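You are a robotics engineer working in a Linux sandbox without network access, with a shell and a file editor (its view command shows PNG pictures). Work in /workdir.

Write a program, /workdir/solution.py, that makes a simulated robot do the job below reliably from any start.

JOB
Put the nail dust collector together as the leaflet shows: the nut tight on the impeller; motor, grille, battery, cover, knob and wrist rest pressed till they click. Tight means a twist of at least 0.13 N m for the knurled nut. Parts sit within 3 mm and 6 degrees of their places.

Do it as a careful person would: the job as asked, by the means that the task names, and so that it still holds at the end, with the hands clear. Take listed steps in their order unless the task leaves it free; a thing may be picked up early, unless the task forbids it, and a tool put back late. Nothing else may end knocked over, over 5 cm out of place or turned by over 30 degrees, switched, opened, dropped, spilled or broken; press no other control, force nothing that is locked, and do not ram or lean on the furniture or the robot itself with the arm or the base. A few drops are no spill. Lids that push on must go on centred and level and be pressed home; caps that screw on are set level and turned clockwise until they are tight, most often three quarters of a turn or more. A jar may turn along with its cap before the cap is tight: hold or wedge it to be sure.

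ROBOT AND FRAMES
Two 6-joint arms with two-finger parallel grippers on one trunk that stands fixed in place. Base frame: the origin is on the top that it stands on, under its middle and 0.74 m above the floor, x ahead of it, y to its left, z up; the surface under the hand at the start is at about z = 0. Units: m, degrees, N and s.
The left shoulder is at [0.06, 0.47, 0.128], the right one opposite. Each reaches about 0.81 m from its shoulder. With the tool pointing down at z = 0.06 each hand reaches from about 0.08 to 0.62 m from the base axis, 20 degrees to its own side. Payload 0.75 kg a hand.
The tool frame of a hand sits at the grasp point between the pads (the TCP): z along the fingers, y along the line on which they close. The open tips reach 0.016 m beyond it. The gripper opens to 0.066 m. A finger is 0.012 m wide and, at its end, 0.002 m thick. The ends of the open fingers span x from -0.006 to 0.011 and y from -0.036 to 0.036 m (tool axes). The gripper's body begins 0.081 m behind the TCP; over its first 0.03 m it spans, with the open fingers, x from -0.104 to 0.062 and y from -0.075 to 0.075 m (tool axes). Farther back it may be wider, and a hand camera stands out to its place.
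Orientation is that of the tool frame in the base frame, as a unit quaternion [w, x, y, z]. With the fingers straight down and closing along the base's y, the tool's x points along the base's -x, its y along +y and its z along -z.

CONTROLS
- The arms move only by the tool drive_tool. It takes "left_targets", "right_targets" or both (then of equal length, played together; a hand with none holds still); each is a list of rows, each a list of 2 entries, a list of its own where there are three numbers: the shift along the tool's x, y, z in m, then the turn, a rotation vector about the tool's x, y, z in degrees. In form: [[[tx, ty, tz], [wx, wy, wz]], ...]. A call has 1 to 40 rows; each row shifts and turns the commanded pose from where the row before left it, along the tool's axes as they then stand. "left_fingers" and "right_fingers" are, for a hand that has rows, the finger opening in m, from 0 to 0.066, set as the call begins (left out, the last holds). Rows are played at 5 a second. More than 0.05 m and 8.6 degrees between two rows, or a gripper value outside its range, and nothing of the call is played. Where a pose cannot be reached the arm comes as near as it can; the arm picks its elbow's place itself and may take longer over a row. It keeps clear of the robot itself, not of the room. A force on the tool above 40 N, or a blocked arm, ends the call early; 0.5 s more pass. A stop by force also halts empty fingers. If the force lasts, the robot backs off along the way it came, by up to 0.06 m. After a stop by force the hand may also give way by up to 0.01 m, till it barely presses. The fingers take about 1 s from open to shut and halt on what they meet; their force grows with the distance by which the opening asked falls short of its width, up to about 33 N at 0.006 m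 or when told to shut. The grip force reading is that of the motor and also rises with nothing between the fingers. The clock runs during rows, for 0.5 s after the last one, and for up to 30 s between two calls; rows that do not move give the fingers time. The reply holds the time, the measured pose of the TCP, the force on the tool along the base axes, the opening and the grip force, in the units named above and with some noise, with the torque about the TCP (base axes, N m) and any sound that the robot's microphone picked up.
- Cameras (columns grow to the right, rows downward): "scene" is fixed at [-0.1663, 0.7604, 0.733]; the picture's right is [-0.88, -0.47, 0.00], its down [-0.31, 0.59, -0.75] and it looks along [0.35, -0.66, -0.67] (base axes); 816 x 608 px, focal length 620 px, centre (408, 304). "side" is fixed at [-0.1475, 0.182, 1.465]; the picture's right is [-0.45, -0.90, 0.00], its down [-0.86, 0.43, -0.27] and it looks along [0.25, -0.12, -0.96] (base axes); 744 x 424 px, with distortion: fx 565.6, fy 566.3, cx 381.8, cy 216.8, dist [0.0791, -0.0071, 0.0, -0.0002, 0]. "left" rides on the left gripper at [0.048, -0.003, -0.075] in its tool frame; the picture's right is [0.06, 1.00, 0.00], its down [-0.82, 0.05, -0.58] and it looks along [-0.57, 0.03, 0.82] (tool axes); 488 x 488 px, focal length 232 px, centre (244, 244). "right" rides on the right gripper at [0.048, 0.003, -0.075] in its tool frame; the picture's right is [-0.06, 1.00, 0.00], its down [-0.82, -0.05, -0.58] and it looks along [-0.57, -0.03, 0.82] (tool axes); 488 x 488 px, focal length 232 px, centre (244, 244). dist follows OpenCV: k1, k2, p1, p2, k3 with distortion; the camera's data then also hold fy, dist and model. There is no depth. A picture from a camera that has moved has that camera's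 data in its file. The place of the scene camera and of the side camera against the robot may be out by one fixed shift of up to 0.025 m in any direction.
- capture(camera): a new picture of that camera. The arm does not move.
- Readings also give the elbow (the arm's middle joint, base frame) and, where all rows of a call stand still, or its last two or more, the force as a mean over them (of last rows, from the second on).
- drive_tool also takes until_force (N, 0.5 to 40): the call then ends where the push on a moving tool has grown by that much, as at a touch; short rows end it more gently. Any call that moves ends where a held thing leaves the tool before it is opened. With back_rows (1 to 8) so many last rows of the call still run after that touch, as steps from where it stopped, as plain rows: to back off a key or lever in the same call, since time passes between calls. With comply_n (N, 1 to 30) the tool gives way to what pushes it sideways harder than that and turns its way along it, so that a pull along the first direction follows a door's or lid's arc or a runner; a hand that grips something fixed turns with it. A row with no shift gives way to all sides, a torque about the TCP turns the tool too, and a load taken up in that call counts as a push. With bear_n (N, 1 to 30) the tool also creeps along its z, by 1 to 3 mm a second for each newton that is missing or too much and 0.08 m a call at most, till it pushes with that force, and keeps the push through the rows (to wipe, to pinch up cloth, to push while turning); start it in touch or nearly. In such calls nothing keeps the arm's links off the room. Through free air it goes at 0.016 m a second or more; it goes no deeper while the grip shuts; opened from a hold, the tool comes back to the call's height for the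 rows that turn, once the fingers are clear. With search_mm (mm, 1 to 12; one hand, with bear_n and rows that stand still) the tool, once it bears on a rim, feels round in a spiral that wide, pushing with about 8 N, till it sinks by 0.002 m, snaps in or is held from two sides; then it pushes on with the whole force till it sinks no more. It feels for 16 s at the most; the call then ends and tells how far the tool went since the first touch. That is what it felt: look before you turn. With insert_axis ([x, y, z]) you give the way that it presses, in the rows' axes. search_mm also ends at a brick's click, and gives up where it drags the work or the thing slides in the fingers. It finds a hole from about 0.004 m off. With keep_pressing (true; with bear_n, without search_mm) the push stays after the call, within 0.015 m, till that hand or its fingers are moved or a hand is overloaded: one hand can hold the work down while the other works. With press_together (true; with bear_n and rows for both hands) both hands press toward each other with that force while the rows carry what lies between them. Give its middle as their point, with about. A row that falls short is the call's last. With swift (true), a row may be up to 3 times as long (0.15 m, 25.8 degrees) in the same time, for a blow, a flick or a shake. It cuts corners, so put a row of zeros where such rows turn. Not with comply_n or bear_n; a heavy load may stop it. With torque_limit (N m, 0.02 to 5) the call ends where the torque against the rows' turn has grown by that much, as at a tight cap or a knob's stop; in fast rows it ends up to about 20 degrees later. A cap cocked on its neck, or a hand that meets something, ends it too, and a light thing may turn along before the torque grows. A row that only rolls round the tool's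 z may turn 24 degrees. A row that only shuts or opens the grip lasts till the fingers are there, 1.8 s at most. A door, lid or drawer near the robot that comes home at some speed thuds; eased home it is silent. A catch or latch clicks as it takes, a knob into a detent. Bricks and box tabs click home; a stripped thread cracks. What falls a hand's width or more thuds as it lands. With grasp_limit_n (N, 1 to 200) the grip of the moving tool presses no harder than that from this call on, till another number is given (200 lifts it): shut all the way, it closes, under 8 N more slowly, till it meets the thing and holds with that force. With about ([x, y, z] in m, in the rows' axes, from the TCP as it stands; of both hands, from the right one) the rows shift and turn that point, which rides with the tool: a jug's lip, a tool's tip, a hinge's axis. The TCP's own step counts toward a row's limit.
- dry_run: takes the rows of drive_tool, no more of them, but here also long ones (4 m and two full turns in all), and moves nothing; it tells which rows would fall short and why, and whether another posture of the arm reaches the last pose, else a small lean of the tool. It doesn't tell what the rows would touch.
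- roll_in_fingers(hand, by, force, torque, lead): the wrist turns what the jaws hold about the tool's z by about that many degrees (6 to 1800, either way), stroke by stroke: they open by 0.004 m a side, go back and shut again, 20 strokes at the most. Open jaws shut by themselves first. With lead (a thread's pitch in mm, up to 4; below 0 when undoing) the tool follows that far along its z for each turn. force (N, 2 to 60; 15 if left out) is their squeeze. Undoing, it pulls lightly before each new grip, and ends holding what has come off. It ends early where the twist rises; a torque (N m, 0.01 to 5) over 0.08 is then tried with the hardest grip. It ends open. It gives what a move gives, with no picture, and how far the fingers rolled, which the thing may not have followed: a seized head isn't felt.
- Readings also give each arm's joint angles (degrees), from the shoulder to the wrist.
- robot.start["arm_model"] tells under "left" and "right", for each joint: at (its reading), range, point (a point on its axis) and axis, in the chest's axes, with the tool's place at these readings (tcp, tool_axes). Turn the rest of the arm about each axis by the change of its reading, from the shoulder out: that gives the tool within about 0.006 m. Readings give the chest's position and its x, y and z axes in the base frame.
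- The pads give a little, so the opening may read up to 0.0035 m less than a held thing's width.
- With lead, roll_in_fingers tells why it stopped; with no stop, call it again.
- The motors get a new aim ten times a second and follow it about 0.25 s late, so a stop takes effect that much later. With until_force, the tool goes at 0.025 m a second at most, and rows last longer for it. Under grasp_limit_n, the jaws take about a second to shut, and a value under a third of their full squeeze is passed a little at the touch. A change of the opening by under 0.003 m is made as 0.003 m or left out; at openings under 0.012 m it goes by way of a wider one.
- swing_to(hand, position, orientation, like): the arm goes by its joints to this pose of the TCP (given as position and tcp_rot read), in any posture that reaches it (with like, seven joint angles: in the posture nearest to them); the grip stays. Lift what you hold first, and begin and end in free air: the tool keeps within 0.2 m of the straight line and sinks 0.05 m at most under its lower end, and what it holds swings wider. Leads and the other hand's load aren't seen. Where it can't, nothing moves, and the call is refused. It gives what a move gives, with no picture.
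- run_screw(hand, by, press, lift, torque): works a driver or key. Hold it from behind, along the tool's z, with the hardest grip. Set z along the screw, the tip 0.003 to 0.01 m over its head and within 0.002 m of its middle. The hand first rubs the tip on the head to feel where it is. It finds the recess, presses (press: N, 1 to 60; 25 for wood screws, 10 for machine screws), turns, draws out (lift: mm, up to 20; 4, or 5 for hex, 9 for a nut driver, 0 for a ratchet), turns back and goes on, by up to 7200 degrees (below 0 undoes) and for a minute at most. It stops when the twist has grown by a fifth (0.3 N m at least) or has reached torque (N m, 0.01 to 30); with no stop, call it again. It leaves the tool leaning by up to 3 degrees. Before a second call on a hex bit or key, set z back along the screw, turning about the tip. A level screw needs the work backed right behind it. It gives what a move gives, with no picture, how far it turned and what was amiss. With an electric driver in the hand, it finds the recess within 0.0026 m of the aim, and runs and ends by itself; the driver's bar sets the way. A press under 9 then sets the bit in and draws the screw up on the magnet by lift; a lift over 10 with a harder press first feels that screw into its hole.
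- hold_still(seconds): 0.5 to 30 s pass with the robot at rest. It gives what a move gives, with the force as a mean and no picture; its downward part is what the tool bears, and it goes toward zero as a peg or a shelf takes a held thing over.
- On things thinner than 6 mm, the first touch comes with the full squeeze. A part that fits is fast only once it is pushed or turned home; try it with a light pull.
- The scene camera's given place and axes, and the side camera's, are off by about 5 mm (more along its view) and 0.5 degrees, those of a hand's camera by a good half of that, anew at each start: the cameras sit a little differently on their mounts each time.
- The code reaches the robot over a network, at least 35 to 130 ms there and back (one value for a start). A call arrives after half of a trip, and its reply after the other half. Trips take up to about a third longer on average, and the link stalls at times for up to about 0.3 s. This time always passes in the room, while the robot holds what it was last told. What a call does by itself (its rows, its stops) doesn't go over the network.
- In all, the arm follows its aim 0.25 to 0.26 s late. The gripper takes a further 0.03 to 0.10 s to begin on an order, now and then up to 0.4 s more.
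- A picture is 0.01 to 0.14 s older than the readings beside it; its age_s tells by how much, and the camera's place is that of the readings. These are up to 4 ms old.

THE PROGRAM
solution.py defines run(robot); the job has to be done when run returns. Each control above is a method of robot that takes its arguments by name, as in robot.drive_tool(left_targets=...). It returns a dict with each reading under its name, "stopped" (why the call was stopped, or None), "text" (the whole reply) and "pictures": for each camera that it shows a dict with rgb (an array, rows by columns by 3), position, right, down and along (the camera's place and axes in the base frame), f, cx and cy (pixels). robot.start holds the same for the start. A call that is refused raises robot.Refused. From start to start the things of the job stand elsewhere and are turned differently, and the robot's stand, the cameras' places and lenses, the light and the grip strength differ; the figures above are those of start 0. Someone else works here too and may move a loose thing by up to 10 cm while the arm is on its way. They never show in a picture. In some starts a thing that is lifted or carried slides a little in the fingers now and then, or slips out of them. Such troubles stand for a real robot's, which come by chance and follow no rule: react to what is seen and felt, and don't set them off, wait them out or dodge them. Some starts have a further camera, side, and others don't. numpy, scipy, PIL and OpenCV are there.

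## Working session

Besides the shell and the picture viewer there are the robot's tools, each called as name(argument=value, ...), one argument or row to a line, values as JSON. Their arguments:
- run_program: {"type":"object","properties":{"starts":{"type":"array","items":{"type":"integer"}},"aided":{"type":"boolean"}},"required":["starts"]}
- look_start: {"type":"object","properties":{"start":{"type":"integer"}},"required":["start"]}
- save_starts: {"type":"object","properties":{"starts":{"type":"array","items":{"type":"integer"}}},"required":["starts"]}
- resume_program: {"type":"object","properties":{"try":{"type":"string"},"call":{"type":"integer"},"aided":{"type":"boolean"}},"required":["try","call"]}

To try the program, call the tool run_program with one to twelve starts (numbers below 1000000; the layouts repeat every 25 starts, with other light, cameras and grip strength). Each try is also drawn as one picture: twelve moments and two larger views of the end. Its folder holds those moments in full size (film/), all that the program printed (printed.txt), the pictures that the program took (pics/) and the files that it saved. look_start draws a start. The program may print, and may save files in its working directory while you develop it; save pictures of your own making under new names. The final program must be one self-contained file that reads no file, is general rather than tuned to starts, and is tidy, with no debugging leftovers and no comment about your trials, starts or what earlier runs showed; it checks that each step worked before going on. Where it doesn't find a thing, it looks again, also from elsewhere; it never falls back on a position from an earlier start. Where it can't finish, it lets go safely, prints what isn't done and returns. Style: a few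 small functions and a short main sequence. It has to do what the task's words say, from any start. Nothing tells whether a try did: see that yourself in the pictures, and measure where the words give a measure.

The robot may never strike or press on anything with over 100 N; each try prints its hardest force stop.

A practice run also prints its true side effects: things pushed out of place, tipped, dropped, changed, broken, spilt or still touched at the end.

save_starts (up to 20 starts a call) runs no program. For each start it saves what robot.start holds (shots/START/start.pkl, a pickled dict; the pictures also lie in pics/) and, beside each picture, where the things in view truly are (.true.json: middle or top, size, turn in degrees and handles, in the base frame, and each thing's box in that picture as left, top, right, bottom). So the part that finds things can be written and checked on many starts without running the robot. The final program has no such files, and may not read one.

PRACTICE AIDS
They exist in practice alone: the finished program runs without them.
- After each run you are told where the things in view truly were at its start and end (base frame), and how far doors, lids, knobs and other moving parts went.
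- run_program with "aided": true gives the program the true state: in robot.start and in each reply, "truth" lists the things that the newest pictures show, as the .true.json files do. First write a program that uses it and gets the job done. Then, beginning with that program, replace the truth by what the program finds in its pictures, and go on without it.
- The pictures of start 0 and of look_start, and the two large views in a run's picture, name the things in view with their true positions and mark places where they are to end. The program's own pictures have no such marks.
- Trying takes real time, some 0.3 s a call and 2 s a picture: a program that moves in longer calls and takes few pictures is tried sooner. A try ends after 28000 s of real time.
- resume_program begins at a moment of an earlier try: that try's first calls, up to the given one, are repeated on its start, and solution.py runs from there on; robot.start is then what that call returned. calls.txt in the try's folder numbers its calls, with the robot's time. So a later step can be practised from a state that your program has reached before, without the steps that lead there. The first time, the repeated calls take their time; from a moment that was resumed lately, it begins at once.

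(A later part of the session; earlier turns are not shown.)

```bash
cd /workdir && wc -l src/*.py dev/hook.py && cat src/a_geo.py src/b_parts.py
```

```text
  133 src/a_geo.py
  122 src/b_parts.py
  215 src/c_arm.py
  166 src/d_see.py
  104 src/e_find.py
  181 src/f_bench.py
  121 src/g_plan.py
  129 src/h_work.py
  153 src/i_fit.py
   39 dev/hook.py
 1363 total
"""Puts the nail dust collector together with two arms and their hand cameras.

Lengths are in mm, poses are 4x4 matrices in the base frame, joint angles are in radians.
"""
import itertools
from collections import namedtuple
from dataclasses import dataclass, field

import cv2
import numpy as np
from numpy.linalg import inv, norm
from scipy.optimize import least_squares
from scipy.spatial.transform import Rotation

X, Y, Z = np.eye(3)
DEG = np.pi / 180
DOWN = np.diag([-1.0, 1.0, -1.0, 1.0])


# ---------------------------------------------------------------- geometry

def pose(position=(0, 0, 0), rotation=np.eye(3)):
    matrix = np.eye(4)
    matrix[:3, :3], matrix[:3, 3] = rotation, position
    return matrix


def twist(vector):
    """The pose made of a shift and a rotation vector."""
    return pose(vector[:3], cv2.Rodrigues(np.array(vector[3:], float))[0])


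def untwist(matrix):
    return np.r_[matrix[:3, 3], Rotation.from_matrix(matrix[:3, :3]).as_rotvec()]


def turn(axis, degrees):
    return twist(np.r_[0, 0, 0, axis * degrees * DEG])


def at(x=0.0, y=0.0, z=0.0, yaw=0.0):
    return pose((x, y, z)) @ turn(Z, yaw)


def apply(matrix, points):
    return points @ matrix[:3, :3].T + matrix[:3, 3]


def heading(vector):
    return np.arctan2(vector[1], vector[0]) / DEG


def gap(start, goal):
    """The shift and the turn from one pose to another, along the base axes."""
    return np.r_[goal[:3, 3] - start[:3, 3], untwist(goal @ inv(start))[3:]]


def spread(shift, degrees):
    """Six standard deviations from those of the shift and of the turn."""
    return np.r_[np.ones(3) * shift, np.ones(3) * degrees * DEG]


def box(a, b, z0, z1, r=0.0, x=0.0, y=0.0, soft=0.0):
    """An upright prism with the half sides a and b, the corner radius r and rims of the radius soft."""
    return x, y, a, b, r, z0, z1, soft


def disc(r, z0, z1, x=0.0, y=0.0):
    return box(r, r, z0, z1, r, x, y)


def distance(prism, points):
    def corner(u, v, r):
        return np.hypot(np.maximum(u + r, 0), np.maximum(v + r, 0)) + np.minimum(np.maximum(u, v) + r, 0) - r

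    x, y, a, b, r, z0, z1, soft = prism
    side = corner(np.abs(points[..., 0] - x) - a, np.abs(points[..., 1] - y) - b, r)
    return corner(side, np.maximum(z0 - points[..., 2], points[..., 2] - z1), soft)


def line(start, end, count):
    """Edge samples along a line: rows of a point and a direction."""
    start, end = np.array(start, float), np.array(end, float)
    points = start + np.outer((np.arange(count) + 0.5) / count, end - start)
    return np.c_[points, np.tile((end - start) / norm(end - start), (count, 1))]


def rim(prism, z, step):
    """Edge samples round a prism at the height z."""
    x, y, a, b, r = prism[:5]
    corners = np.array([(a - r, b - r, 0), (r - a, b - r, 0), (r - a, r - b, 0), (a - r, r - b, 0)]) + (x, y, z)
    samples = []
    for k, (corner, following) in enumerate(zip(corners, np.roll(corners, -1, 0))):
        count = round(r * np.pi / 2 / step)
        angle = (k + (np.arange(count) + 0.5) / max(count, 1)) * np.pi / 2
        out = np.c_[np.cos(angle), np.sin(angle), 0 * angle]
        samples.append(np.c_[corner + r * out, np.cross(Z, out)])
        out = r * turn(Z, 90 * k + 90)[:3, 0]
        if norm(following - corner) > 1:
            samples.append(line(corner + out, following + out, max(1, int(norm(following - corner) / step))))
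    return np.vstack(samples)


def moved(matrix, samples):
    return np.c_[apply(matrix, samples[:, :3]), samples[:, 3:] @ matrix[:3, :3].T]


class Shape:
    """Prisms less hollows, with the edges and the round walls that show in a picture.

    Each wall is a disc and the frame that it stands in. Blanks are parts of another colour.
    """

    def __init__(self, solids, edges, hollows=(), walls=(), blanks=()):
        self.solids, self.edges, self.hollows, self.walls, self.blanks = solids, np.vstack(edges), hollows, walls, blanks
        self.radius = max(np.hypot(abs(x) + a - r, abs(y) + b - r) + r for x, y, a, b, r, *_ in solids)

    def distance(self, points):
        result = np.min([distance(solid, points) for solid in self.solids], 0)
        for hollow in self.hollows:
            result = np.maximum(result, -distance(hollow, points))
        return result

    def outline(self, eye):
        """The edges and, as seen from the eye, the flanks of the round walls."""
        samples = [self.edges]
        for (x, y, r, _, _, z0, z1, _), frame in self.walls:
            towards = apply(inv(frame), eye)[:2] - (x, y)
            half = np.arccos(min(1, r / norm(towards))) / DEG
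            for angle in heading(towards) + np.array([half, -half]):
                foot = (x, y, 0) + r * turn(Z, angle)[:3, 0]
                samples.append(moved(frame, line(foot + z0 * Z, foot + z1 * Z, int(np.clip((z1 - z0) / 2, 2, 30)))))
        return np.vstack(samples)


# ---------------------------------------------------------------- the kit

WELL, BAY, SHAFT, PEGS = (-20.15, 30.0), (-2.1, -71.2), (-69.0, -71.0), (72.0, 0.0)


def housing_shape():
    body, bay = box(95, 105, 3, 69, 7.5), box(35.7, 19.7, 40, 99, 0, *BAY)
    recess, tray = box(67.2, 67.2, 61, 99, 0, *WELL), box(63.2, 63.2, 45.6, 99, 0, *WELL)
    well, seat = disc(57.8, 11, 99, *WELL), box(16.7, 16.7, 5, 99, 0, *WELL)
    pins = [disc(3, 69, 80, *SHAFT), disc(4, 69, 81, PEGS[0], -60), disc(4, 69, 81, PEGS[0], 60)]
    edges = [rim(body, 69, 7), rim(body, 3, 14), rim(recess, 69, 9), rim(bay, 69, 7),
             rim(well, 45.6, 10), rim(well, 11, 10), rim(seat, 11, 6)]
    edges += [rim(box(3, 3, 0, 0, 0, WELL[0], WELL[1] + y), 5, 6) for y in (-8, 8)]
    return Shape([body, *pins], edges, [recess, tray, well, seat, bay])


def leaflet_shape(lean=153):
    steps = [box(95 - k * lean / 16, 210, 0, 33 * k + 33, 0, 95 + k * lean / 16, 0) for k in range(8)]
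    corners = [(0, -210, 0), (0, 210, 0), (lean, 210, 265), (lean, -210, 265)]
    return Shape(steps, [line(corners[k - 1], corners[k], 25) for k in range(4)])


def motor_shape(a=16, t=6, r=14.5, h=18, s=2.2):
    plate, can, shaft = box(a, a, 0, t), disc(r, t, h), disc(s, h, 40)
    corners = [line((x, y, 0), (x, y, t), 2) for x in (a, -a) for y in (a, -a)]
    return Shape([plate, can, shaft], [rim(plate, 0, 3), rim(plate, t, 3), rim(can, h, 3), rim(shaft, 40, 3), *corners],
                 walls=[(can, at()), (shaft, at())])


def impeller_shape(r=52, t=2, hub=11.7, hole=3.15):
    plate, boss = disc(r, 0, t), disc(hub, t, 12)
    return Shape([plate, boss], [rim(plate, t, 5), rim(boss, 12, 2.5), rim(disc(hole, 0, 12), 12, 1.5)])


def nut_shape(top=11.6, r=12, hole=3.25):
    return Shape([disc(top, 0, 9)], [rim(disc(top, 0, 9), 9, 2), rim(disc(hole, 0, 9), 9, 1.5), rim(disc(r, 0, 9), 0, 3)])


def filter_shape(a=62.5, t=13, inner=57.35, bar=3.95, r=8.6):
    frame, knob = box(a, a, 0, t), disc(r, t, 26)
    panes = [box((inner - bar) / 2, inner, -1, t + 0.1, 0, side * (inner + bar) / 2) for side in (1, -1)]
    return Shape([frame, knob], [rim(frame, t, 5), rim(frame, 0, 9), rim(knob, 26, 2.5), *(rim(p, t, 7) for p in panes)],
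                 blanks=panes)


def grille_shape(a=66.5, t=5, inner=59.7, r=16.45):
    frame, knob = box(a, a, 0, t), disc(r, t, 17)
    return Shape([frame, knob], [rim(frame, t, 5), rim(frame, 0, 9), rim(box(inner, inner, 0, t), t, 7), rim(knob, 17, 3)])


def block_shape(a, b, h, r):
    body = box(a, b, 0, h, r)
    return Shape([body], [rim(body, h, 3), rim(body, 0, 4)])


def knob_shape(top=11.1, r=11.8, h=14.8):
    return Shape([disc(top, 0, h)], [rim(disc(top, 0, h), h, 2), rim(disc(r, 0, h), 0, 3)], walls=[(disc(r, 1, h - 3), at())])


def rest_shape(a=90, b=19, h=13, r=10.1):
    """A cushion: all of its edges are rounded, so that only their flanks show."""
    walls = [(disc(r, r - w, w - r, i * (u - r), j * (v - r)), at(z=h) @ frame) for i in (1, -1) for j in (1, -1)
             for u, v, w, frame in ((a, b, h, at()), (h, b, a, turn(Y, 90)), (a, h, b, turn(X, 90)))]
    core = [rim(box(a - r - 1, b - r - 1, 0, 0), z, 8) for z in (1.5, 2 * h - 1.5)]
    return Shape([box(a, b, 0, 2 * h, r, soft=r)], core, walls=walls)


@dataclass
class Lie:
    """One way in which a thing can lie on the table."""
    levels: tuple  # two heights between which its plan stays the same
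    period: float  # the turn after which it looks the same, 0 if it is round
    pose: np.ndarray = field(default_factory=at)


@dataclass
class Thing:
    """Something on the table, with all that is needed to find it, hold it and fit it."""
    name: str
    shape: Shape
    colour: tuple  # ranges of red over green, blue over green and brightness, in logs against the table
    lies: list
    width: float = 0.0  # between the fingers
    grip: float = 0.0  # height of the fingertips over its foot
    seat: np.ndarray = None  # its pose in the housing
    entry: float = 0.0  # how far over its seat it meets its guide
    clicks: bool = True
    round: bool = True  # the fingers may take it from any side
    place: np.ndarray = None  # its pose as last seen


ANY = (-9, 9)
WHITE, METAL = ((0.11, 0.36), (-0.03, 0.2), (-0.9, 9)), ((0.09, 0.36), (-0.01, 0.3), ANY)
GREY, MINT = ((0.06, 0.36), (0.04, 0.3), (-9, 0.1)), ((-0.1, 0.12), (-0.05, 0.16), (0.1, 9))
ORANGE, BRASS = ((0.6, 9), (-9, -0.2), ANY), ((0.1, 0.62), (-9, -0.1), ANY)
BLUE, GREEN, PINK = ((-9, 0.05), (0.22, 9), ANY), ((-9, -0.11), (-9, 0.05), ANY), ((0.38, 9), (-0.05, 0.45), ANY)


def kit():
    on_its_side = Lie((15, 15), 360, at(-12, 0, 16.4) @ turn(Y, 94.4))
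    return [
        Thing("housing", housing_shape(), WHITE, [Lie((5, 67), 360)]),
        Thing("leaflet", leaflet_shape(), WHITE, [Lie((0, 1), 360)]),
        Thing("motor", motor_shape(), METAL, [on_its_side, Lie((2, 8), 90)], 29, 9, at(*WELL, 6), 5),
        Thing("impeller", impeller_shape(), ORANGE, [Lie((0, 3), 0)], 23.4, 4.5, at(*WELL, 24), 22, clicks=False),
        Thing("nut", nut_shape(), BRASS, [Lie((2, 8), 0)], 24, 0, at(*WELL, 36), 10, clicks=False),
        Thing("filter", filter_shape(), BLUE, [Lie((12, 12), 180)], 17.2, 15.5, at(*WELL, 49), 15, clicks=False),
        Thing("grille", grille_shape(), GREY, [Lie((2, 5), 90)], 32.9, 7.5, at(*WELL, 64), 5),
        Thing("battery", block_shape(35, 19, 42, 1), GREEN, [Lie((4, 40), 180)], 38, 32.5, at(*BAY, 40), 29, round=False),
        Thing("cover", block_shape(38.5, 22.5, 16, 3), MINT, [Lie((15, 15), 180)], 45, 4, at(*BAY, 70), 12, round=False),
        Thing("knob", knob_shape(), METAL, [Lie((3, 14), 0)], 24, 4, at(*SHAFT, 70), 11),
        Thing("rest", rest_shape(), PINK, [Lie((6, 20), 180)], 38, 6, at(*PEGS, 70, 90), 11, round=False),
    ]


def fixture_shape():
    """The robot's own post and the feet of its arms."""
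    pole = [disc(22, z, z + 25, -0.33 * (z - 88)) for z in range(100, 500, 25)]
    feet = [box(150, 102, 0, 25, 60, 10, y) for y in (470, -470)] + [disc(70, 0, 150, 60, y) for y in (470, -470)]
    return Shape([disc(50, 0, 60), disc(33, 0, 105), *pole, *feet], [np.zeros((0, 6))])
```

```bash
cd /workdir && cat src/c_arm.py src/d_see.py
```

```text
# ---------------------------------------------------------------- arms

JOINTS = [0, 1, 3, 4, 5, 6]
BAND = np.array([0.28, 0.45, 0.3, 0.15, 0.18, 0.15]) * DEG
RUN_UP = np.array([0.9, -1.8, -1.6, 1.4, 1.4, 1.4]) * DEG
STILL = [[0, 0, 0], [0, 0, 0]]
OPEN, TIPS = 66.0, 15.5


def camera_pose(picture):
    axes = Rotation.from_matrix(np.c_[picture["right"], picture["down"], picture["along"]])
    return pose(np.array(picture["position"]) * 1000, axes.as_matrix())


class Arm:
    """One arm. A joint truly stands at its reading plus an offset, and trails its aim by
    a bias and by the dead band of its friction; both are allowed for in every move."""

    def __init__(self, robot, side):
        self.robot, self.side, self.heard = robot, side, ""
        model, chest = robot.start["arm_model"][side], np.array(robot.start["chest position"])
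        self.q0 = np.radians(model["at"])[JOINTS]
        self.limits = np.radians(model["range"])[JOINTS]
        self.pivots = (np.array(model["point"])[JOINTS] + chest) * 1000
        self.axes = np.array([axis / norm(axis) for axis in np.array(model["axis"])[JOINTS]])
        rotation = Rotation.from_matrix(np.transpose(model["tool_axes"])).as_matrix()
        self.tool0 = pose((model["tcp"] + chest) * 1000, rotation)
        self.mount = inv(self.tool0) @ camera_pose(robot.start["pictures"][side])
        self.offset, self.bias = np.zeros(6), np.zeros(6)
        self.hue = self.load = self.grip = None
        self.read(robot.start)
        self.aim = self.q.copy()

    @property
    def tool(self):
        return self.forward(self.q + self.offset)

    def chain(self, q):
        """The tool's pose at these joint angles, and its Jacobian."""
        link, axes, pivots = np.eye(4), [], []
        for axis, pivot, angle in zip(self.axes, self.pivots, q - self.q0):
            axes.append(link[:3, :3] @ axis)
            pivots.append(apply(link, pivot))
            rotation = cv2.Rodrigues(axis * angle)[0]
            link = link @ pose(pivot - rotation @ pivot, rotation)
        tool = link @ self.tool0
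        return tool, np.c_[np.cross(axes, tool[:3, 3] - np.array(pivots)), axes].T

    def forward(self, q):
        return self.chain(q)[0]

    def inverse(self, goal, q):
        """The joint angles near q that put the tool at the goal, or None."""
        for _ in range(30):
            tool, jacobian = self.chain(q)
            error = gap(tool, goal)
            if np.abs(error / spread(0.003, 0.001)).max() < 1:
                return q
            step = np.linalg.solve(jacobian.T @ jacobian + 1e-5 * np.eye(6), jacobian.T @ error)
            q = q + step * min(1, 0.5 / np.abs(step).max())
        return None

    def bearing(self, point):
        return heading(point[:2] - self.pivots[0, :2])

    def posture(self, goal):
        """Joint readings that reach the goal well within the arm's limits, or None."""
        wrist = apply(goal, -200 * Z)
        if not 170 < norm(wrist - self.pivots[1]) < 598:
            return None
        q = np.radians([0.0, 0, 80, 0, 90, 0])
        q[0] = (self.bearing(wrist) - self.bearing(self.forward(q)[:3, 3])) * DEG * self.axes[0, 2]
        tool, jacobian = self.chain(q)
        q[5] = gap(tool, goal)[3:] @ jacobian[3:, 5]
        q = self.inverse(goal, q)
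        if q is None:
            return None
        q = (q - self.offset + np.pi) % (2 * np.pi) - np.pi
        inside = (q > self.limits[:, 0] + 4 * DEG).all() and (q < self.limits[:, 1] - 4 * DEG).all()
        return q if inside and abs(q[3]) < 100 * DEG and q[4] > 12 * DEG else None

    def read(self, reply):
        w, x, y, z = reply[self.side + "_tcp_rot"]
        tool = pose(np.array(reply[self.side + "_position"]) * 1000, Rotation.from_quat([x, y, z, w]).as_matrix())
        angles = np.radians(reply[self.side + "_joint angles"])[JOINTS]
        q = self.inverse(tool, angles)
        self.q = angles if q is None else q
        self.opening = reply[self.side + "_width"] * 1000
        self.force = np.array(reply[self.side + "_ft_force"])
        self.heard += reply.get("heard") or ""
        self.reply = reply

    def drive(self, rows, opening=None, **options):
        """Plays rows; tells whether they ran to their end."""
        options[self.side + "_targets"] = rows
        if opening is not None:
            options[self.side + "_fingers"] = float(np.clip(opening, 0, OPEN)) / 1000
        self.read(self.robot.drive_tool(**options))
        whole = not self.reply["stopped"] and "out of reach" not in self.reply["text"]
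        if not whole:
            self.aim = self.q.copy()
        return whole

    def play(self, aims, rest=1, **options):
        """Leads the commanded pose through these joint aims."""
        poses = [self.forward(aim) for aim in [self.aim, *aims]]
        steps = [untwist(inv(a) @ b) for a, b in zip(poses, poses[1:])]
        rows = [[(step[:3] / 1000).tolist(), (step[3:] / DEG).tolist()] for step in steps] + [STILL] * rest
        self.aim = aims[-1]
        return all(self.drive(rows[k:k + 40], **options) for k in range(0, len(rows), 40))

    def follow(self, path, learn=1.0, **options):
        """Takes the joints through these readings and learns so much of their bias from it."""
        aims, aim, last, way = [], self.q + self.bias, self.q, np.zeros(6)
        for q in path:
            moving = np.abs(q - last) > 0.01 * DEG
            way = np.where(moving, np.sign(q - last), way)
            aim = np.where(moving, q + self.bias + way * BAND, aim)
            last = np.where(moving, q, last)
            aims.append(aim)
        swept = np.ptp([self.q, *path], axis=0) > 2.5 * BAND
        whole = self.play(aims, **options)
        if whole:
            miss = path[-1] - self.q
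            bias = self.bias + learn * miss * (swept | (np.abs(miss) > 2 * BAND))
            self.bias = np.clip(bias, -1.2 * DEG, 1.2 * DEG)
            self.aim = self.aim + self.bias - bias
        return whole

    def ramp(self, start, end, stride=32):
        """Joint readings from start to end, one a row, eased in and out."""
        poses = [self.forward(q) for q in np.linspace(start, end, 9)]
        steps = np.array([gap(a, b) for a, b in zip(poses, poses[1:])])
        rows = 8 * max(norm(steps[:, :3], axis=1).max() / stride, norm(steps[:, 3:], axis=1).max() / DEG / 7)
        speed = np.r_[0.3, 0.7, np.ones(int(rows)), 0.6, 0.3, 0.1] if rows > 1 else np.array([0.7, 0.3])
        return [start + share * (end - start) for share in np.cumsum(speed) / speed.sum()]

    def straight(self, goal, stride=12, **options):
        """Moves the tool along a straight line."""
        start, q, path = self.tool, self.q + self.offset, []
        step = gap(start, goal)
        rows = int(max(norm(step[:3]) / stride, norm(step[3:]) / DEG / 4))
        speed = np.r_[0.5, np.ones(rows), 0.6, 0.35, 0.2, 0.1]
        for share in np.cumsum(speed) / speed.sum():
            rotation = (twist(share * step) @ start)[:3, :3]
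            q = self.inverse(pose(start[:3, 3] + share * step[:3], rotation), q)
            if q is None:
                return False
            path.append(q - self.offset)
        return self.follow(path, **options)

    def levers(self, grip):
        """The Jacobian of the frame at grip in the tool."""
        tool, jacobian = self.chain(self.q + self.offset)
        jacobian[:3] += np.cross(jacobian[3:].T, tool[:3, :3] @ grip[:3, 3]).T
        return jacobian

    def settle(self, goal, near, grip=np.eye(4), over=0.0, tries=12):
        """Brings the frame at grip so high over the goal that the shoulder alone would lower it there."""
        for _ in range(tries):
            jacobian = self.levers(grip)
            swing = jacobian[:, 1] / jacobian[2, 1]
            error = gap(self.tool @ grip, goal) + over * swing
            rest = error - error[2] * swing
            if norm(error[:3]) > 12 or norm(error[3:]) > 4 * DEG:
                self.straight(at(z=over) @ goal @ inv(grip))
            elif norm(rest[:2]) > 2 + near or abs(error[2]) > 1.5 + near or norm(rest[3:5]) > (0.6 + near / 2) * DEG:
                self.nudge(np.linalg.solve(jacobian, error))
            elif norm(rest[:2]) > near or abs(rest[5]) > 0.7 * near * DEG:
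                step = np.linalg.solve(jacobian[[0, 1, 5], 3:], rest[[0, 1, 5]])
                self.shake(np.r_[0, 0, 0, step * (np.abs(step) > 0.17 * near * DEG)])
            else:
                return True
        return False

    def shake(self, step):
        """A finer step still: the joints swing to and fro and come to rest in the middle of their dead band."""
        goal, moving = self.q + step, step != 0
        self.play([goal + self.bias + swing * DEG * moving for swing in (1.3, -1.1, 0.9, -0.7, 0.5, -0.3, 0)])
        self.bias = self.bias + 0.4 * moving * (goal - self.q)

    def dip(self, depth):
        """Lowers the tool by the shoulder alone, so that no other joint slips."""
        step = np.eye(6)[1] * depth / -self.levers(np.eye(4))[2, 1]
        self.follow([self.q + share * step for share in (0.3, 0.6, 0.85, 1)], 0)

    def nudge(self, step):
        """A step so small that the joints would stick: they take a run-up from above."""
        self.follow([self.q + step + share * RUN_UP * (step != 0) for share in (1, 0.75, 0.5, 0.3, 0.15, 0.05, 0)], 0.6)

    def press(self, force, **options):
        """Bears down, leaning in so that the soft joints push straight; a stop on force then takes the push off."""
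        tool = self.tool
        way = tool[:3, :3].T @ (at(yaw=self.bearing(tool[:3, 3])) @ turn(Y, 5))[:3, :3] @ -Z
        if self.drive([STILL] * 15, bear_n=force, insert_axis=way.tolist(), **options):
            while self.drive([[(way * 0.004).tolist(), [0, 0, 0]]], until_force=0.5):
                pass

    def roll(self, angle, stride, **options):
        """Rolls the hand alone to this many degrees clockwise from the middle of its range."""
        clockwise = np.sign(self.tool0[:3, 2] @ self.axes[5])
        rest = angle - clockwise * self.aim[5] / DEG
        rows = int(abs(rest) / stride) + 1
        self.aim = np.r_[self.aim[:5], clockwise * angle * DEG]
        return self.drive([[[0, 0, 0], [0, 0, rest / rows]]] * rows, **options)

    def fingers(self, opening):
        self.drive([STILL] * 6, opening)

    def look(self):
        reply = self.robot.capture(camera=self.side)
        self.heard += reply.get("heard") or ""
        return View(self, reply["pictures"][self.side])


# ---------------------------------------------------------------- seeing

FINGER = np.array([(16.9, 21.9, -28.5), (8.75, 0.07, 15.5), (-1.6, 0, 15.5), (-26.3, 6.9, -52.5)])
STEPS = np.r_[1:10, 10:40:2, 40:140:3]


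def sample(image, pixels, blend=cv2.INTER_LINEAR):
    pixels = np.asarray(pixels, np.float32)
    return cv2.remap(image, pixels[..., 0], pixels[..., 1], blend)


class View:
    """A picture of a hand camera with the posture that it was taken in."""

    def __init__(self, arm, picture):
        self.arm, self.q, self.opening = arm, arm.q.copy(), arm.opening
        self.focal, self.centre = picture["f"], np.array([picture["cx"], picture["cy"]]) - 0.5
        self.rgb = picture["rgb"].astype(np.float32)
        self.soft = cv2.GaussianBlur(self.rgb, (0, 0), 0.7)
        self.light = cv2.GaussianBlur((self.rgb / 255) ** 2.2, (0, 0), 0.7)
        red, green, blue = cv2.split(np.log(self.soft + 6))
        self.tint = np.dstack([red - green, blue - green, green])
        rows, columns = np.indices(red.shape)
        rays = np.dstack([columns - self.centre[0], rows - self.centre[1], 0 * red + self.focal])
        self.rays = np.float32(rays / norm(rays, axis=2, keepdims=True))
        self.free = self.mask()

    @property
    def tool(self):
        return self.arm.forward(self.q + self.arm.offset)

    @property
    def camera(self):
        return self.tool @ self.arm.mount

    def project(self, points):
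        """Pixels of points that are given in the camera's frame."""
        return points[..., :2] / np.maximum(points[..., 2:], 1) * self.focal + self.centre

    def mask(self):
        """1 where the picture is clear of its border and of the fingers."""
        free = np.zeros(self.rgb.shape[:2], np.uint8)
        free[3:-12, 3:-3] = 1
        for side in (1, -1):
            corners = (FINGER + Y * self.opening / 2) * (1, side, 1)
            back, top, tip, inner = self.project(apply(inv(self.arm.mount), corners))
            knee = top + (back - top) * min(1, (15 + self.opening ** 2 / 60) / (back - top)[1])
            foot = tip + 2 * (inner - tip)
            corners = np.int32([knee, top, tip, foot, foot + (side * 600, 0), knee + (side * 600, 0)])
            cv2.fillPoly(free, [corners], 0)
            cv2.polylines(free, [corners], True, 0, 7)
        return free.astype(np.float32)

    def normals(self, samples):
        pixels = self.project(samples[:, :3])
        along = self.project(samples[:, :3] + 0.1 * samples[:, 3:]) - pixels
        along /= norm(along, axis=1, keepdims=True) + 1e-9
        return pixels, along[:, ::-1] * (1, -1)

    def profile(self, image, pixels, normals, steps, blend=cv2.INTER_LINEAR):
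        """The change of colour across edges, at these steps along their normals."""
        spots = pixels[:, None] + normals[:, None] * steps[..., None]
        along = normals[:, None, ::-1] * (-1.5, 1.5)
        values = sum(sample(image, spots + k * along, blend) for k in (-1, 0, 1)) / 3
        return values[:, 2:] - values[:, :-2]

    def edges(self, samples, reach, faint):
        """For edge samples in the camera's frame: the edges found, their normals and weights."""
        pixels, normals = self.normals(samples)
        steps = np.arange(-reach - 1, reach + 1.1, 0.5)
        change = norm(self.profile(self.soft, pixels, normals, steps[None]), axis=2) / np.sqrt(3)
        peaks = change[:, 1:-1] * (change[:, 1:-1] >= np.maximum(np.maximum(change[:, 2:], change[:, :-2]), faint))
        best = (np.sqrt(peaks) * np.exp(-1.4 * (steps[2:-2] / reach) ** 2)).argmax(1)
        strength, offset = peaks[np.arange(len(peaks)), best], steps[2:-2][best]
        for _ in range(2):
            slope = self.profile(self.light, pixels, normals, offset[:, None] + np.arange(-2, 3), cv2.INTER_CUBIC)
            a, b, c = (slope * slope[:, 1:2]).sum(2).T
            offset = offset + np.clip(0.5 * (a - c) / np.minimum(a - 2 * b + c, -1e-9), -0.7, 0.7)
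        return pixels + normals * offset[:, None], normals, np.minimum(strength, 12) / 12

    def grain(self, blur):
        """A map of the direction of the edges, as the cosine and sine of twice its angle."""
        u, v = (cv2.Sobel(self.soft, cv2.CV_32F, *order, scale=1 / 8) for order in ((1, 0), (0, 1)))
        uu, vv, uv = (u * u).mean(2), (v * v).mean(2), (u * v).mean(2)
        weight = self.free / np.sqrt((uu + vv + 4) * (uu + vv + 60))
        return cv2.GaussianBlur(np.dstack([(uu - vv) * weight, 2 * uv * weight]), (0, 0), blur)

    def visible(self, shape, place, others=()):
        """The edge samples of a shape that neither it, the others nor the fingers hide."""
        camera = self.camera
        samples = shape.outline(apply(inv(place), camera[:3, 3]))
        samples = samples[sample(self.free, self.project(apply(inv(camera) @ place, samples[None, :, :3])))[0] > 0.9]
        if not len(samples):
            return samples
        points = apply(place, samples[:, :3])
        rays = camera[:3, 3] - points
        trail = points[:, None] + (rays / norm(rays, axis=1, keepdims=True))[:, None] * STEPS[:, None]
        seen = shape.distance(apply(inv(place), trail)).min(1) > -0.1
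        for other, other_place in others:
            if other.distance(apply(inv(other_place), trail[::8, ::4])).min() < 30:
                seen &= other.distance(apply(inv(other_place), trail[:, 3:])).min(1) > 1.2
        return samples[seen]


def refine(view, samples, frame, slack, x, reaches, faint=2.0):
    """Draws edge samples, given in a frame, onto the picture's edges by a twist x of that frame.

    Gives the twist and the share of the samples that came to lie on an edge.
    """
    to_camera = inv(view.camera) @ frame
    for reach in reaches:
        found, normals, weight = view.edges(moved(to_camera @ twist(x), samples), reach, faint)
        noise = 0.3 + 0.15 * reach ** 1.3
        for _ in range(4):
            local = apply(twist(x), samples[:, :3])
            points = apply(to_camera, local)
            miss = ((view.project(points) - found) * normals).sum(1)
            depth = np.maximum(points[:, 2:], 1)
            pull = np.c_[normals, -(normals * points[:, :2]).sum(1) / depth[:, 0]] * view.focal / depth
            pull = pull @ to_camera[:3, :3]
            jacobian = np.c_[pull, np.cross(local - x[:3], pull)]
            weighted = jacobian.T * weight / (noise ** 2 + (2 * miss) ** 2)
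            x = x - np.linalg.solve(weighted @ jacobian + np.diag(slack ** -2), weighted @ miss + x / slack ** 2)
    return x, np.mean(np.sqrt(weight) * np.exp(-(miss / 0.9) ** 2))


def guesses(view, samples, frame, slack, count):
    """The few distinct twists within the slack that put most samples on edges."""
    to_camera = inv(view.camera) @ frame
    twists = np.random.default_rng(0).uniform(-2, 2, (2000, 6)) * slack
    turned = Rotation.from_rotvec(twists[:, 3:]).as_matrix() @ samples[:, :3].T
    pixels = view.project(apply(to_camera, turned.transpose(0, 2, 1) + twists[:, None, :3]))
    u, v = view.normals(moved(to_camera, samples))[1].T
    score = (sample(view.grain(1.5), pixels) * np.c_[u * u - v * v, 2 * u * v]).sum((1, 2))
    for _ in range(count):
        best = score.argmax()
        yield twists[best]
        score[norm(pixels - pixels[best], axis=2).mean(1) < 3] = -np.inf


def fit(view, shape, frame, slack, body=np.eye(4), others=(), enough=0.25):
    """Fits a shape that lies near frame @ body; the slack is along the frame's axes.

    Gives its pose and how well it matches, from 0 to 1; less if not enough of its edges show.
    """
    samples = moved(body, view.visible(shape, frame @ body, others))
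    if len(samples) < 12:
        return frame @ body, 0.0
    starts = [np.zeros(6), *guesses(view, samples, frame, slack, 4)]
    x = max((refine(view, samples, frame, slack, x, (6, 4, 3, 2)) for x in starts), key=lambda r: r[1])[0]
    samples = moved(body, view.visible(shape, frame @ twist(x) @ body, others))
    if len(samples) < 12:
        return frame @ body, 0.0
    x, match = refine(view, samples, frame, slack, x, (3, 2, 2))
    return frame @ twist(x) @ body, match * min(1, len(samples) / len(shape.edges) / enough)


def fit_mount(view):
    """Finds where the camera truly sits on the hand, from the open fingers in its picture."""
    half = np.vstack([line(*FINGER[:2], 20)[5:-1], line(*FINGER[1:3], 7)[2:-2], line(*FINGER[2:], 20)[1:-4]])
    half[:, 1] += view.opening / 2
    samples = moved(inv(view.arm.mount), np.r_[half, half * (1, -1, 1, 1, -1, 1)])
    x, match = refine(view, samples, view.camera, spread(3, 0.3), np.zeros(6), (22, 16, 10, 6, 4, 3, 2), faint=6)
    return view.arm.mount @ inv(twist(x)), match
```

```bash
cd /workdir && cat src/e_find.py src/f_bench.py
```

```text
# ---------------------------------------------------------------- finding

CELL = 2.0
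TABLE = ((260, 0), (440, 680))
Found = namedtuple("Found", "place match sure")


def trust(view):
    """How much each pixel tells about the table: most when it is near and straight below."""
    camera = np.float32(view.camera)
    steep = np.maximum(-cv2.transform(view.rays, camera[2:3, :3]) - 0.4, 0)
    return view.free * (steep * 300 / camera[2, 3]) ** 2


def from_above(view, image, z, area):
    """The image laid onto a level plane; rows run along x and columns along y."""
    (x, y), (a, b) = area
    to_camera = inv(view.camera) @ at(x - a, y - b, z)
    lens = np.c_[np.eye(3)[:, :2] * view.focal, (*view.centre, 1)]
    warp = lens @ (to_camera[:3, [1, 0, 3]] * (CELL, CELL, 1))
    return cv2.warpPerspective(image, warp, (int(2 * b / CELL), int(2 * a / CELL)),
                               flags=cv2.WARP_INVERSE_MAP | cv2.INTER_LINEAR)


def table_hue(views):
    """The table's colour in these pictures of one camera: the commonest there."""
    hues = np.vstack([view.tint[trust(view) > 0.05][::7, :2] for view in views])
    hue = np.percentile(hues, 35, axis=0)
    for _ in range(10):
        hue = hues[norm(hues - hue, axis=1) < 0.06].mean(0)
    return hue


def likeness(view, colour):
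    """From 0 to 1, how well each pixel fits the colour."""
    some = view.tint[::4, ::4][view.free[::4, ::4] > 0]
    table = norm(some[:, :2] - view.arm.hue, axis=1) < 0.06
    zero = (*view.arm.hue, np.median(some[table if table.sum() > 20 else ..., 2]))
    result = 1
    for channel, origin, (low, high), blur in zip(cv2.split(view.tint), zero, colour, (0.08, 0.08, 0.8)):
        channel = channel - np.float32(origin)
        result = result * np.clip(0.5 + np.minimum(channel - low, high - channel) / blur, 0, 1)
    return result


def stencils(thing, lie, yaw):
    """The thing's plan and a ring round it, each with a sum of 1."""
    half = int(thing.shape.radius / CELL) + 12
    steps = np.arange(-half, half + 1) * CELL
    points = np.dstack(np.meshgrid(steps, steps, np.mean(lie.levels), indexing="ij"))
    points = apply(inv(at(yaw=yaw) @ lie.pose), points)
    outer = np.min([distance(solid, points) for solid in thing.shape.solids], 0)
    plan = np.all([outer < 0] + [distance(blank, points) > 0 for blank in thing.shape.blanks], 0)
    ring = (outer > 1.5) & (outer < 10)
    return np.float32(plan / plan.sum()), np.float32(ring / ring.sum())


def candidates(views, thing, lie, area, others):
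    """Places in the area where the thing's colour fills its plan, the best first, with their scores."""
    seen = weight = 0
    for view in views:
        image = np.dstack([likeness(view, thing.colour), trust(view)])
        low, high = (from_above(view, image, z, area) for z in lie.levels)
        like, trusted = cv2.split(np.minimum(low, high))
        seen, weight = seen + like * trusted, weight + trusted
    maps = np.dstack([seen, weight]) / (weight[..., None] + 0.01)
    yaws = np.arange(0, max(lie.period, 1), 10)
    score = []
    for yaw in yaws:
        plan, ring = (cv2.filter2D(maps, -1, stencil, borderType=cv2.BORDER_CONSTANT)
                      for stencil in stencils(thing, lie, yaw))
        score.append(plan[..., 0] / (plan[..., 1] * 0.7 + 0.3) - (ring[..., 0] + 0.02) / (ring[..., 1] + 0.02))
    score = np.array(score)
    points = np.dstack([*np.indices(weight.shape), 0 * weight]) * CELL + np.r_[np.subtract(*area), 4]
    for shape, place in others:
        score[:, shape.distance(apply(inv(place), points)) < 6] = 0
    while score.max() > 0.12:
        k, *cell = np.unravel_index(score.argmax(), score.shape)
        spot = points[*cell]
        yield at(*spot[:2], 0, yaws[k]), score[k, *cell]
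        alike = np.abs((yaws - yaws[k] + lie.period / 2) % max(lie.period, 1) - lie.period / 2) < 35
        score[alike[:, None, None] & (norm(points - spot, axis=2) < 10 + thing.shape.radius / 2)] = 0


def best_view(views, shape, place, others):
    """The view that shows most of the shape from near and from above."""
    def worth(view):
        ray = view.camera[:3, 3] - place[:3, 3]
        return len(view.visible(shape, place, others)) * (ray[2] / norm(ray)) ** 2 / norm(ray)
    return max(sorted(views, key=lambda view: norm(view.camera[:2, 3] - place[:2, 3]))[:10], key=worth)


def locate(views, thing, area, others, slack=spread((4, 4, 2), (0.5, 0.5, 5))):
    """Finds the thing by its colour and then by its edges."""
    best = Found(None, 0.0, 0.0)
    for lie in thing.lies:
        for frame, score in itertools.islice(candidates(views, thing, lie, area, others), 6):
            if score * 0.8 > best.sure:
                view = best_view(views, thing.shape, frame @ lie.pose, others)
                place, match = fit(view, thing.shape, frame, slack, lie.pose, others)
                best = max(best, Found(place, match, score * match ** 2), key=lambda found: found.sure)
    return best


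# ---------------------------------------------------------------- the bench

FIXTURES = fixture_shape(), np.eye(4)
CARRY = 105
PARK = (0, 260, 290, 10)
SURVEY = [PARK, (45, 260, 290, 10), (90, 260, 290, 10), (95, 330, 280, -18), (62, 350, 280, -16), (25, 350, 280, -12)]
GAZES = [(260, 0, 25), (220, 60, 0), (180, 0, 0), (220, -60, 10), (200, -10, 35)]
BY_SIZE = "leaflet filter impeller grille rest battery nut cover knob motor".split()


class Failure(Exception):
    """A step that did not work."""


class GiveUp(Exception):
    """Something that another try would not mend."""


def hand_points(opening):
    """Balls that fill the hand, in the tool's frame: rows of a centre and a radius."""
    finger = [(0, 1, 14.5, 1), (7.5, 1, 14.5, 1), (-3, 4, -5, 5), (7, 4, -5, 5), (-10, 11, -28, 10), (7, 11, -28, 10),
              (-17, 16, -52, 12), (13, 16, -52, 12), (-3, 14, -68, 14)]
    half = [(x, y + opening / 2, z, r) for x, y, z, r in finger] + [(-3, 59, -89, 19), (-3, 30, -89, 19), (-92, 12, -115, 20)]
    stem = [(48, 0, -90, 14), (-60, 0, -130, 18), (-8, 0, -115, 34), (0, 0, -155, 38), (0, 0, -200, 38)]
    return np.vstack([half, np.multiply(half, (1, -1, 1, 1)), stem])


def level(place):
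    return at(*place[:2, 3], 0, heading(place[:, 0]))


class Bench:
    """The arms and what is known about the things on the table."""

    def __init__(self, robot):
        self.arms = [Arm(robot, side) for side in ("left", "right")]
        self.things = {thing.name: thing for thing in kit()}
        self.housing = self.things["housing"]
        self.fitted, self.lost = {}, False

    def obstacles(self, *left_out):
        """Shapes and poses of the fixtures and of all known things but these."""
        for name, seat in self.fitted.items():
            self.things[name].place = self.housing.place @ seat
        return [FIXTURES] + [(thing.shape, thing.place) for thing in self.things.values()
                             if thing.place is not None and thing.name not in left_out]

    def clicks_due(self):
        """How many of the fitted parts have not snapped in, or have popped out again."""
        heard = "".join(arm.heard for arm in self.arms)
        return sum(self.things[name].clicks for name in self.fitted) - heard.count("snap") + heard.count("pop")

    def clearance(self, tools, balls, *left_out):
        """For each pose of the tool and each of these balls on it, how far it keeps from the obstacles."""
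        points = np.array([apply(tool, balls[:, :3]) for tool in tools])
        gaps = [shape.distance(apply(inv(place), points)) for shape, place in self.obstacles(*left_out)]
        return np.min(gaps, 0) - balls[:, 3]

    # ---- moving

    def station(self, arm, bearing, radius, height, tilt):
        inward = -np.sign(arm.pivots[0, 1])
        return arm.posture(at(*arm.pivots[0, :2], 0, inward * bearing) @ at(radius, 0, height) @ turn(Y, tilt) @ DOWN)

    def park(self, arm):
        q = self.station(arm, *PARK)
        if np.abs(q - arm.q).max() > 3 * DEG:
            self.travel(arm, q)

    def travel(self, arm, q, opening=None):
        """Goes to a posture by the first route that keeps clear, or else by the clearest."""
        def raised(q):
            higher = arm.posture(at(z=50) @ arm.forward(q + arm.offset))
            return q if higher is None else higher

        def drawn_in(q):
            return np.r_[q[0], self.station(arm, 0, 330, 230, 0)[1:5], q[5]]

        def room(path):
            tools = [arm.forward(q + arm.offset) for q in path]
            floor = [(apply(tool, balls[:, :3])[:, 2] - balls[:, 3]).min() for tool in tools]
            gaps = np.minimum(self.clearance(tools, balls, arm.load and arm.load.name).min(1), floor)
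            return min(0, gaps.min() - min(22, gaps[0] - 2, gaps[-1] - 2))

        balls = hand_points(max(arm.opening, opening or 0))
        if arm.load:
            corners = apply(arm.grip, arm.load.shape.edges[::4, :3])
            balls = np.r_[balls, np.c_[corners, np.ones(len(corners))]]
        start, end = (arm.q, raised(arm.q)), (raised(q), q)
        routes = [(arm.q, q), (*start, *end), (arm.q, drawn_in(arm.q), drawn_in(q), q),
                  (*start, drawn_in(arm.q), drawn_in(q), *end)]
        paths = [[step for leg in zip(route, route[1:]) for step in arm.ramp(*leg)] for route in routes]
        if not arm.follow(max(paths, key=room), opening=opening):
            raise Failure(f"the {arm.side} arm was stopped on its way")

    def gaze(self, arm, point, far, spin=0, lean=0):
        """A picture of the point from about this far, or None if the arm can't get there."""
        for lean in range(lean, 60, 5):
            tool = at(*point, arm.bearing(point)) @ turn(Y, -lean) @ turn(Z, spin) @ DOWN
            tool = tool @ at(0.186 * far - 48, 0, 75 - 0.983 * far)
            q = arm.posture(tool)
            if q is not None and tool[2, 3] > 130 and self.clearance([tool], hand_points(OPEN)).min() > 30:
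                self.travel(arm, q, None if arm.load else OPEN)
                return arm.look()
        return None

    # ---- looking

    def scan(self, arm, shift=0):
        """Pictures of the arm's half of the table; with a shift, from other places."""
        views = []
        for other in self.arms:
            self.park(other)
        for bearing, radius, height, tilt in SURVEY:
            self.travel(arm, self.station(arm, bearing - 9 * shift, radius - 15 * shift, height, tilt), OPEN)
            views.append(arm.look())
        return views

    def calibrate(self, sightings):
        """Finds the joints' offsets that make all sightings of the housing agree."""
        start = level(sightings[0][0].camera @ sightings[0][1])

        def errors(x):
            self.housing.place = start @ at(x[0], x[1], 0, x[2])
            for arm, offset in zip(self.arms, x[3:].reshape(2, 6)):
                arm.offset = offset * DEG
            misses = [untwist(inv(self.housing.place) @ view.camera @ seen) for view, seen in sightings]
            return np.r_[(misses / spread(0.6, 0.2)).ravel(), x[3:] / np.tile([1.2, 0.6, 0.6, 3, 3, 3], 2)]

        errors(least_squares(errors, np.zeros(15), loss="soft_l1").x)

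    def sight(self, view):
        """The housing's pose in the frame of a camera whose own pose is still rough, or None."""
        arm, area = view.arm, (self.housing.place[:2, 3], (180, 180))
        known = arm.offset
        for roll, pitch in sorted(itertools.product((0, 3.5, -3.5), repeat=2), key=norm):
            arm.offset = known + np.radians([0, 0, 0, roll, pitch, 0])
            for frame, _ in itertools.islice(candidates([view], self.housing, self.housing.lies[0], area, ()), 4):
                place, match = fit(view, self.housing.shape, frame @ at(z=50), spread(4, (1.5, 1.5, 3)), at(z=-50))
                if match > 0.5:
                    place, match = fit(view, self.housing.shape, place @ at(z=50), spread(2, 1.5), at(z=-50))
                if match > 0.7:
                    return inv(view.camera) @ place
        arm.offset = known
        return None

    def get_bearings(self):
        """Looks over the table, learns the arms' errors on the housing and finds the parts."""
        views, sightings = [], []
        for arm in self.arms:
            self.park(arm)
        for arm in self.arms:
            scan = self.scan(arm)
            arm.mount = np.median([fit_mount(view)[0] for view in scan], 0)
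            arm.hue = table_hue(scan)
            views += scan
            self.park(arm)
        self.housing.place = next(candidates(views, self.housing, self.housing.lies[0], TABLE, [FIXTURES]))[0]
        for arm in self.arms:
            inward = -np.sign(arm.pivots[0, 1])
            for far, spin, lean in GAZES:
                view = self.gaze(arm, self.housing.place[:3, 3] + 69 * Z, far, spin * inward, lean)
                seen = view and self.sight(view)
                if seen is not None:
                    sightings.append((view, seen))
                    self.calibrate(sightings)
                    views.append(view)
            self.park(arm)
        self.take_stock(views)

    def take_stock(self, views):
        """Finds all loose things anew."""
        loose = [self.things[name] for name in BY_SIZE if name not in self.fitted]
        for thing in loose:
            thing.place = None
        for thing in loose:
            area = ((500, 0), (250, 400)) if thing.name == "leaflet" else TABLE
            found = locate(views, thing, area, self.obstacles())
            thing.place = found.place if found.sure > 0.08 else None
```

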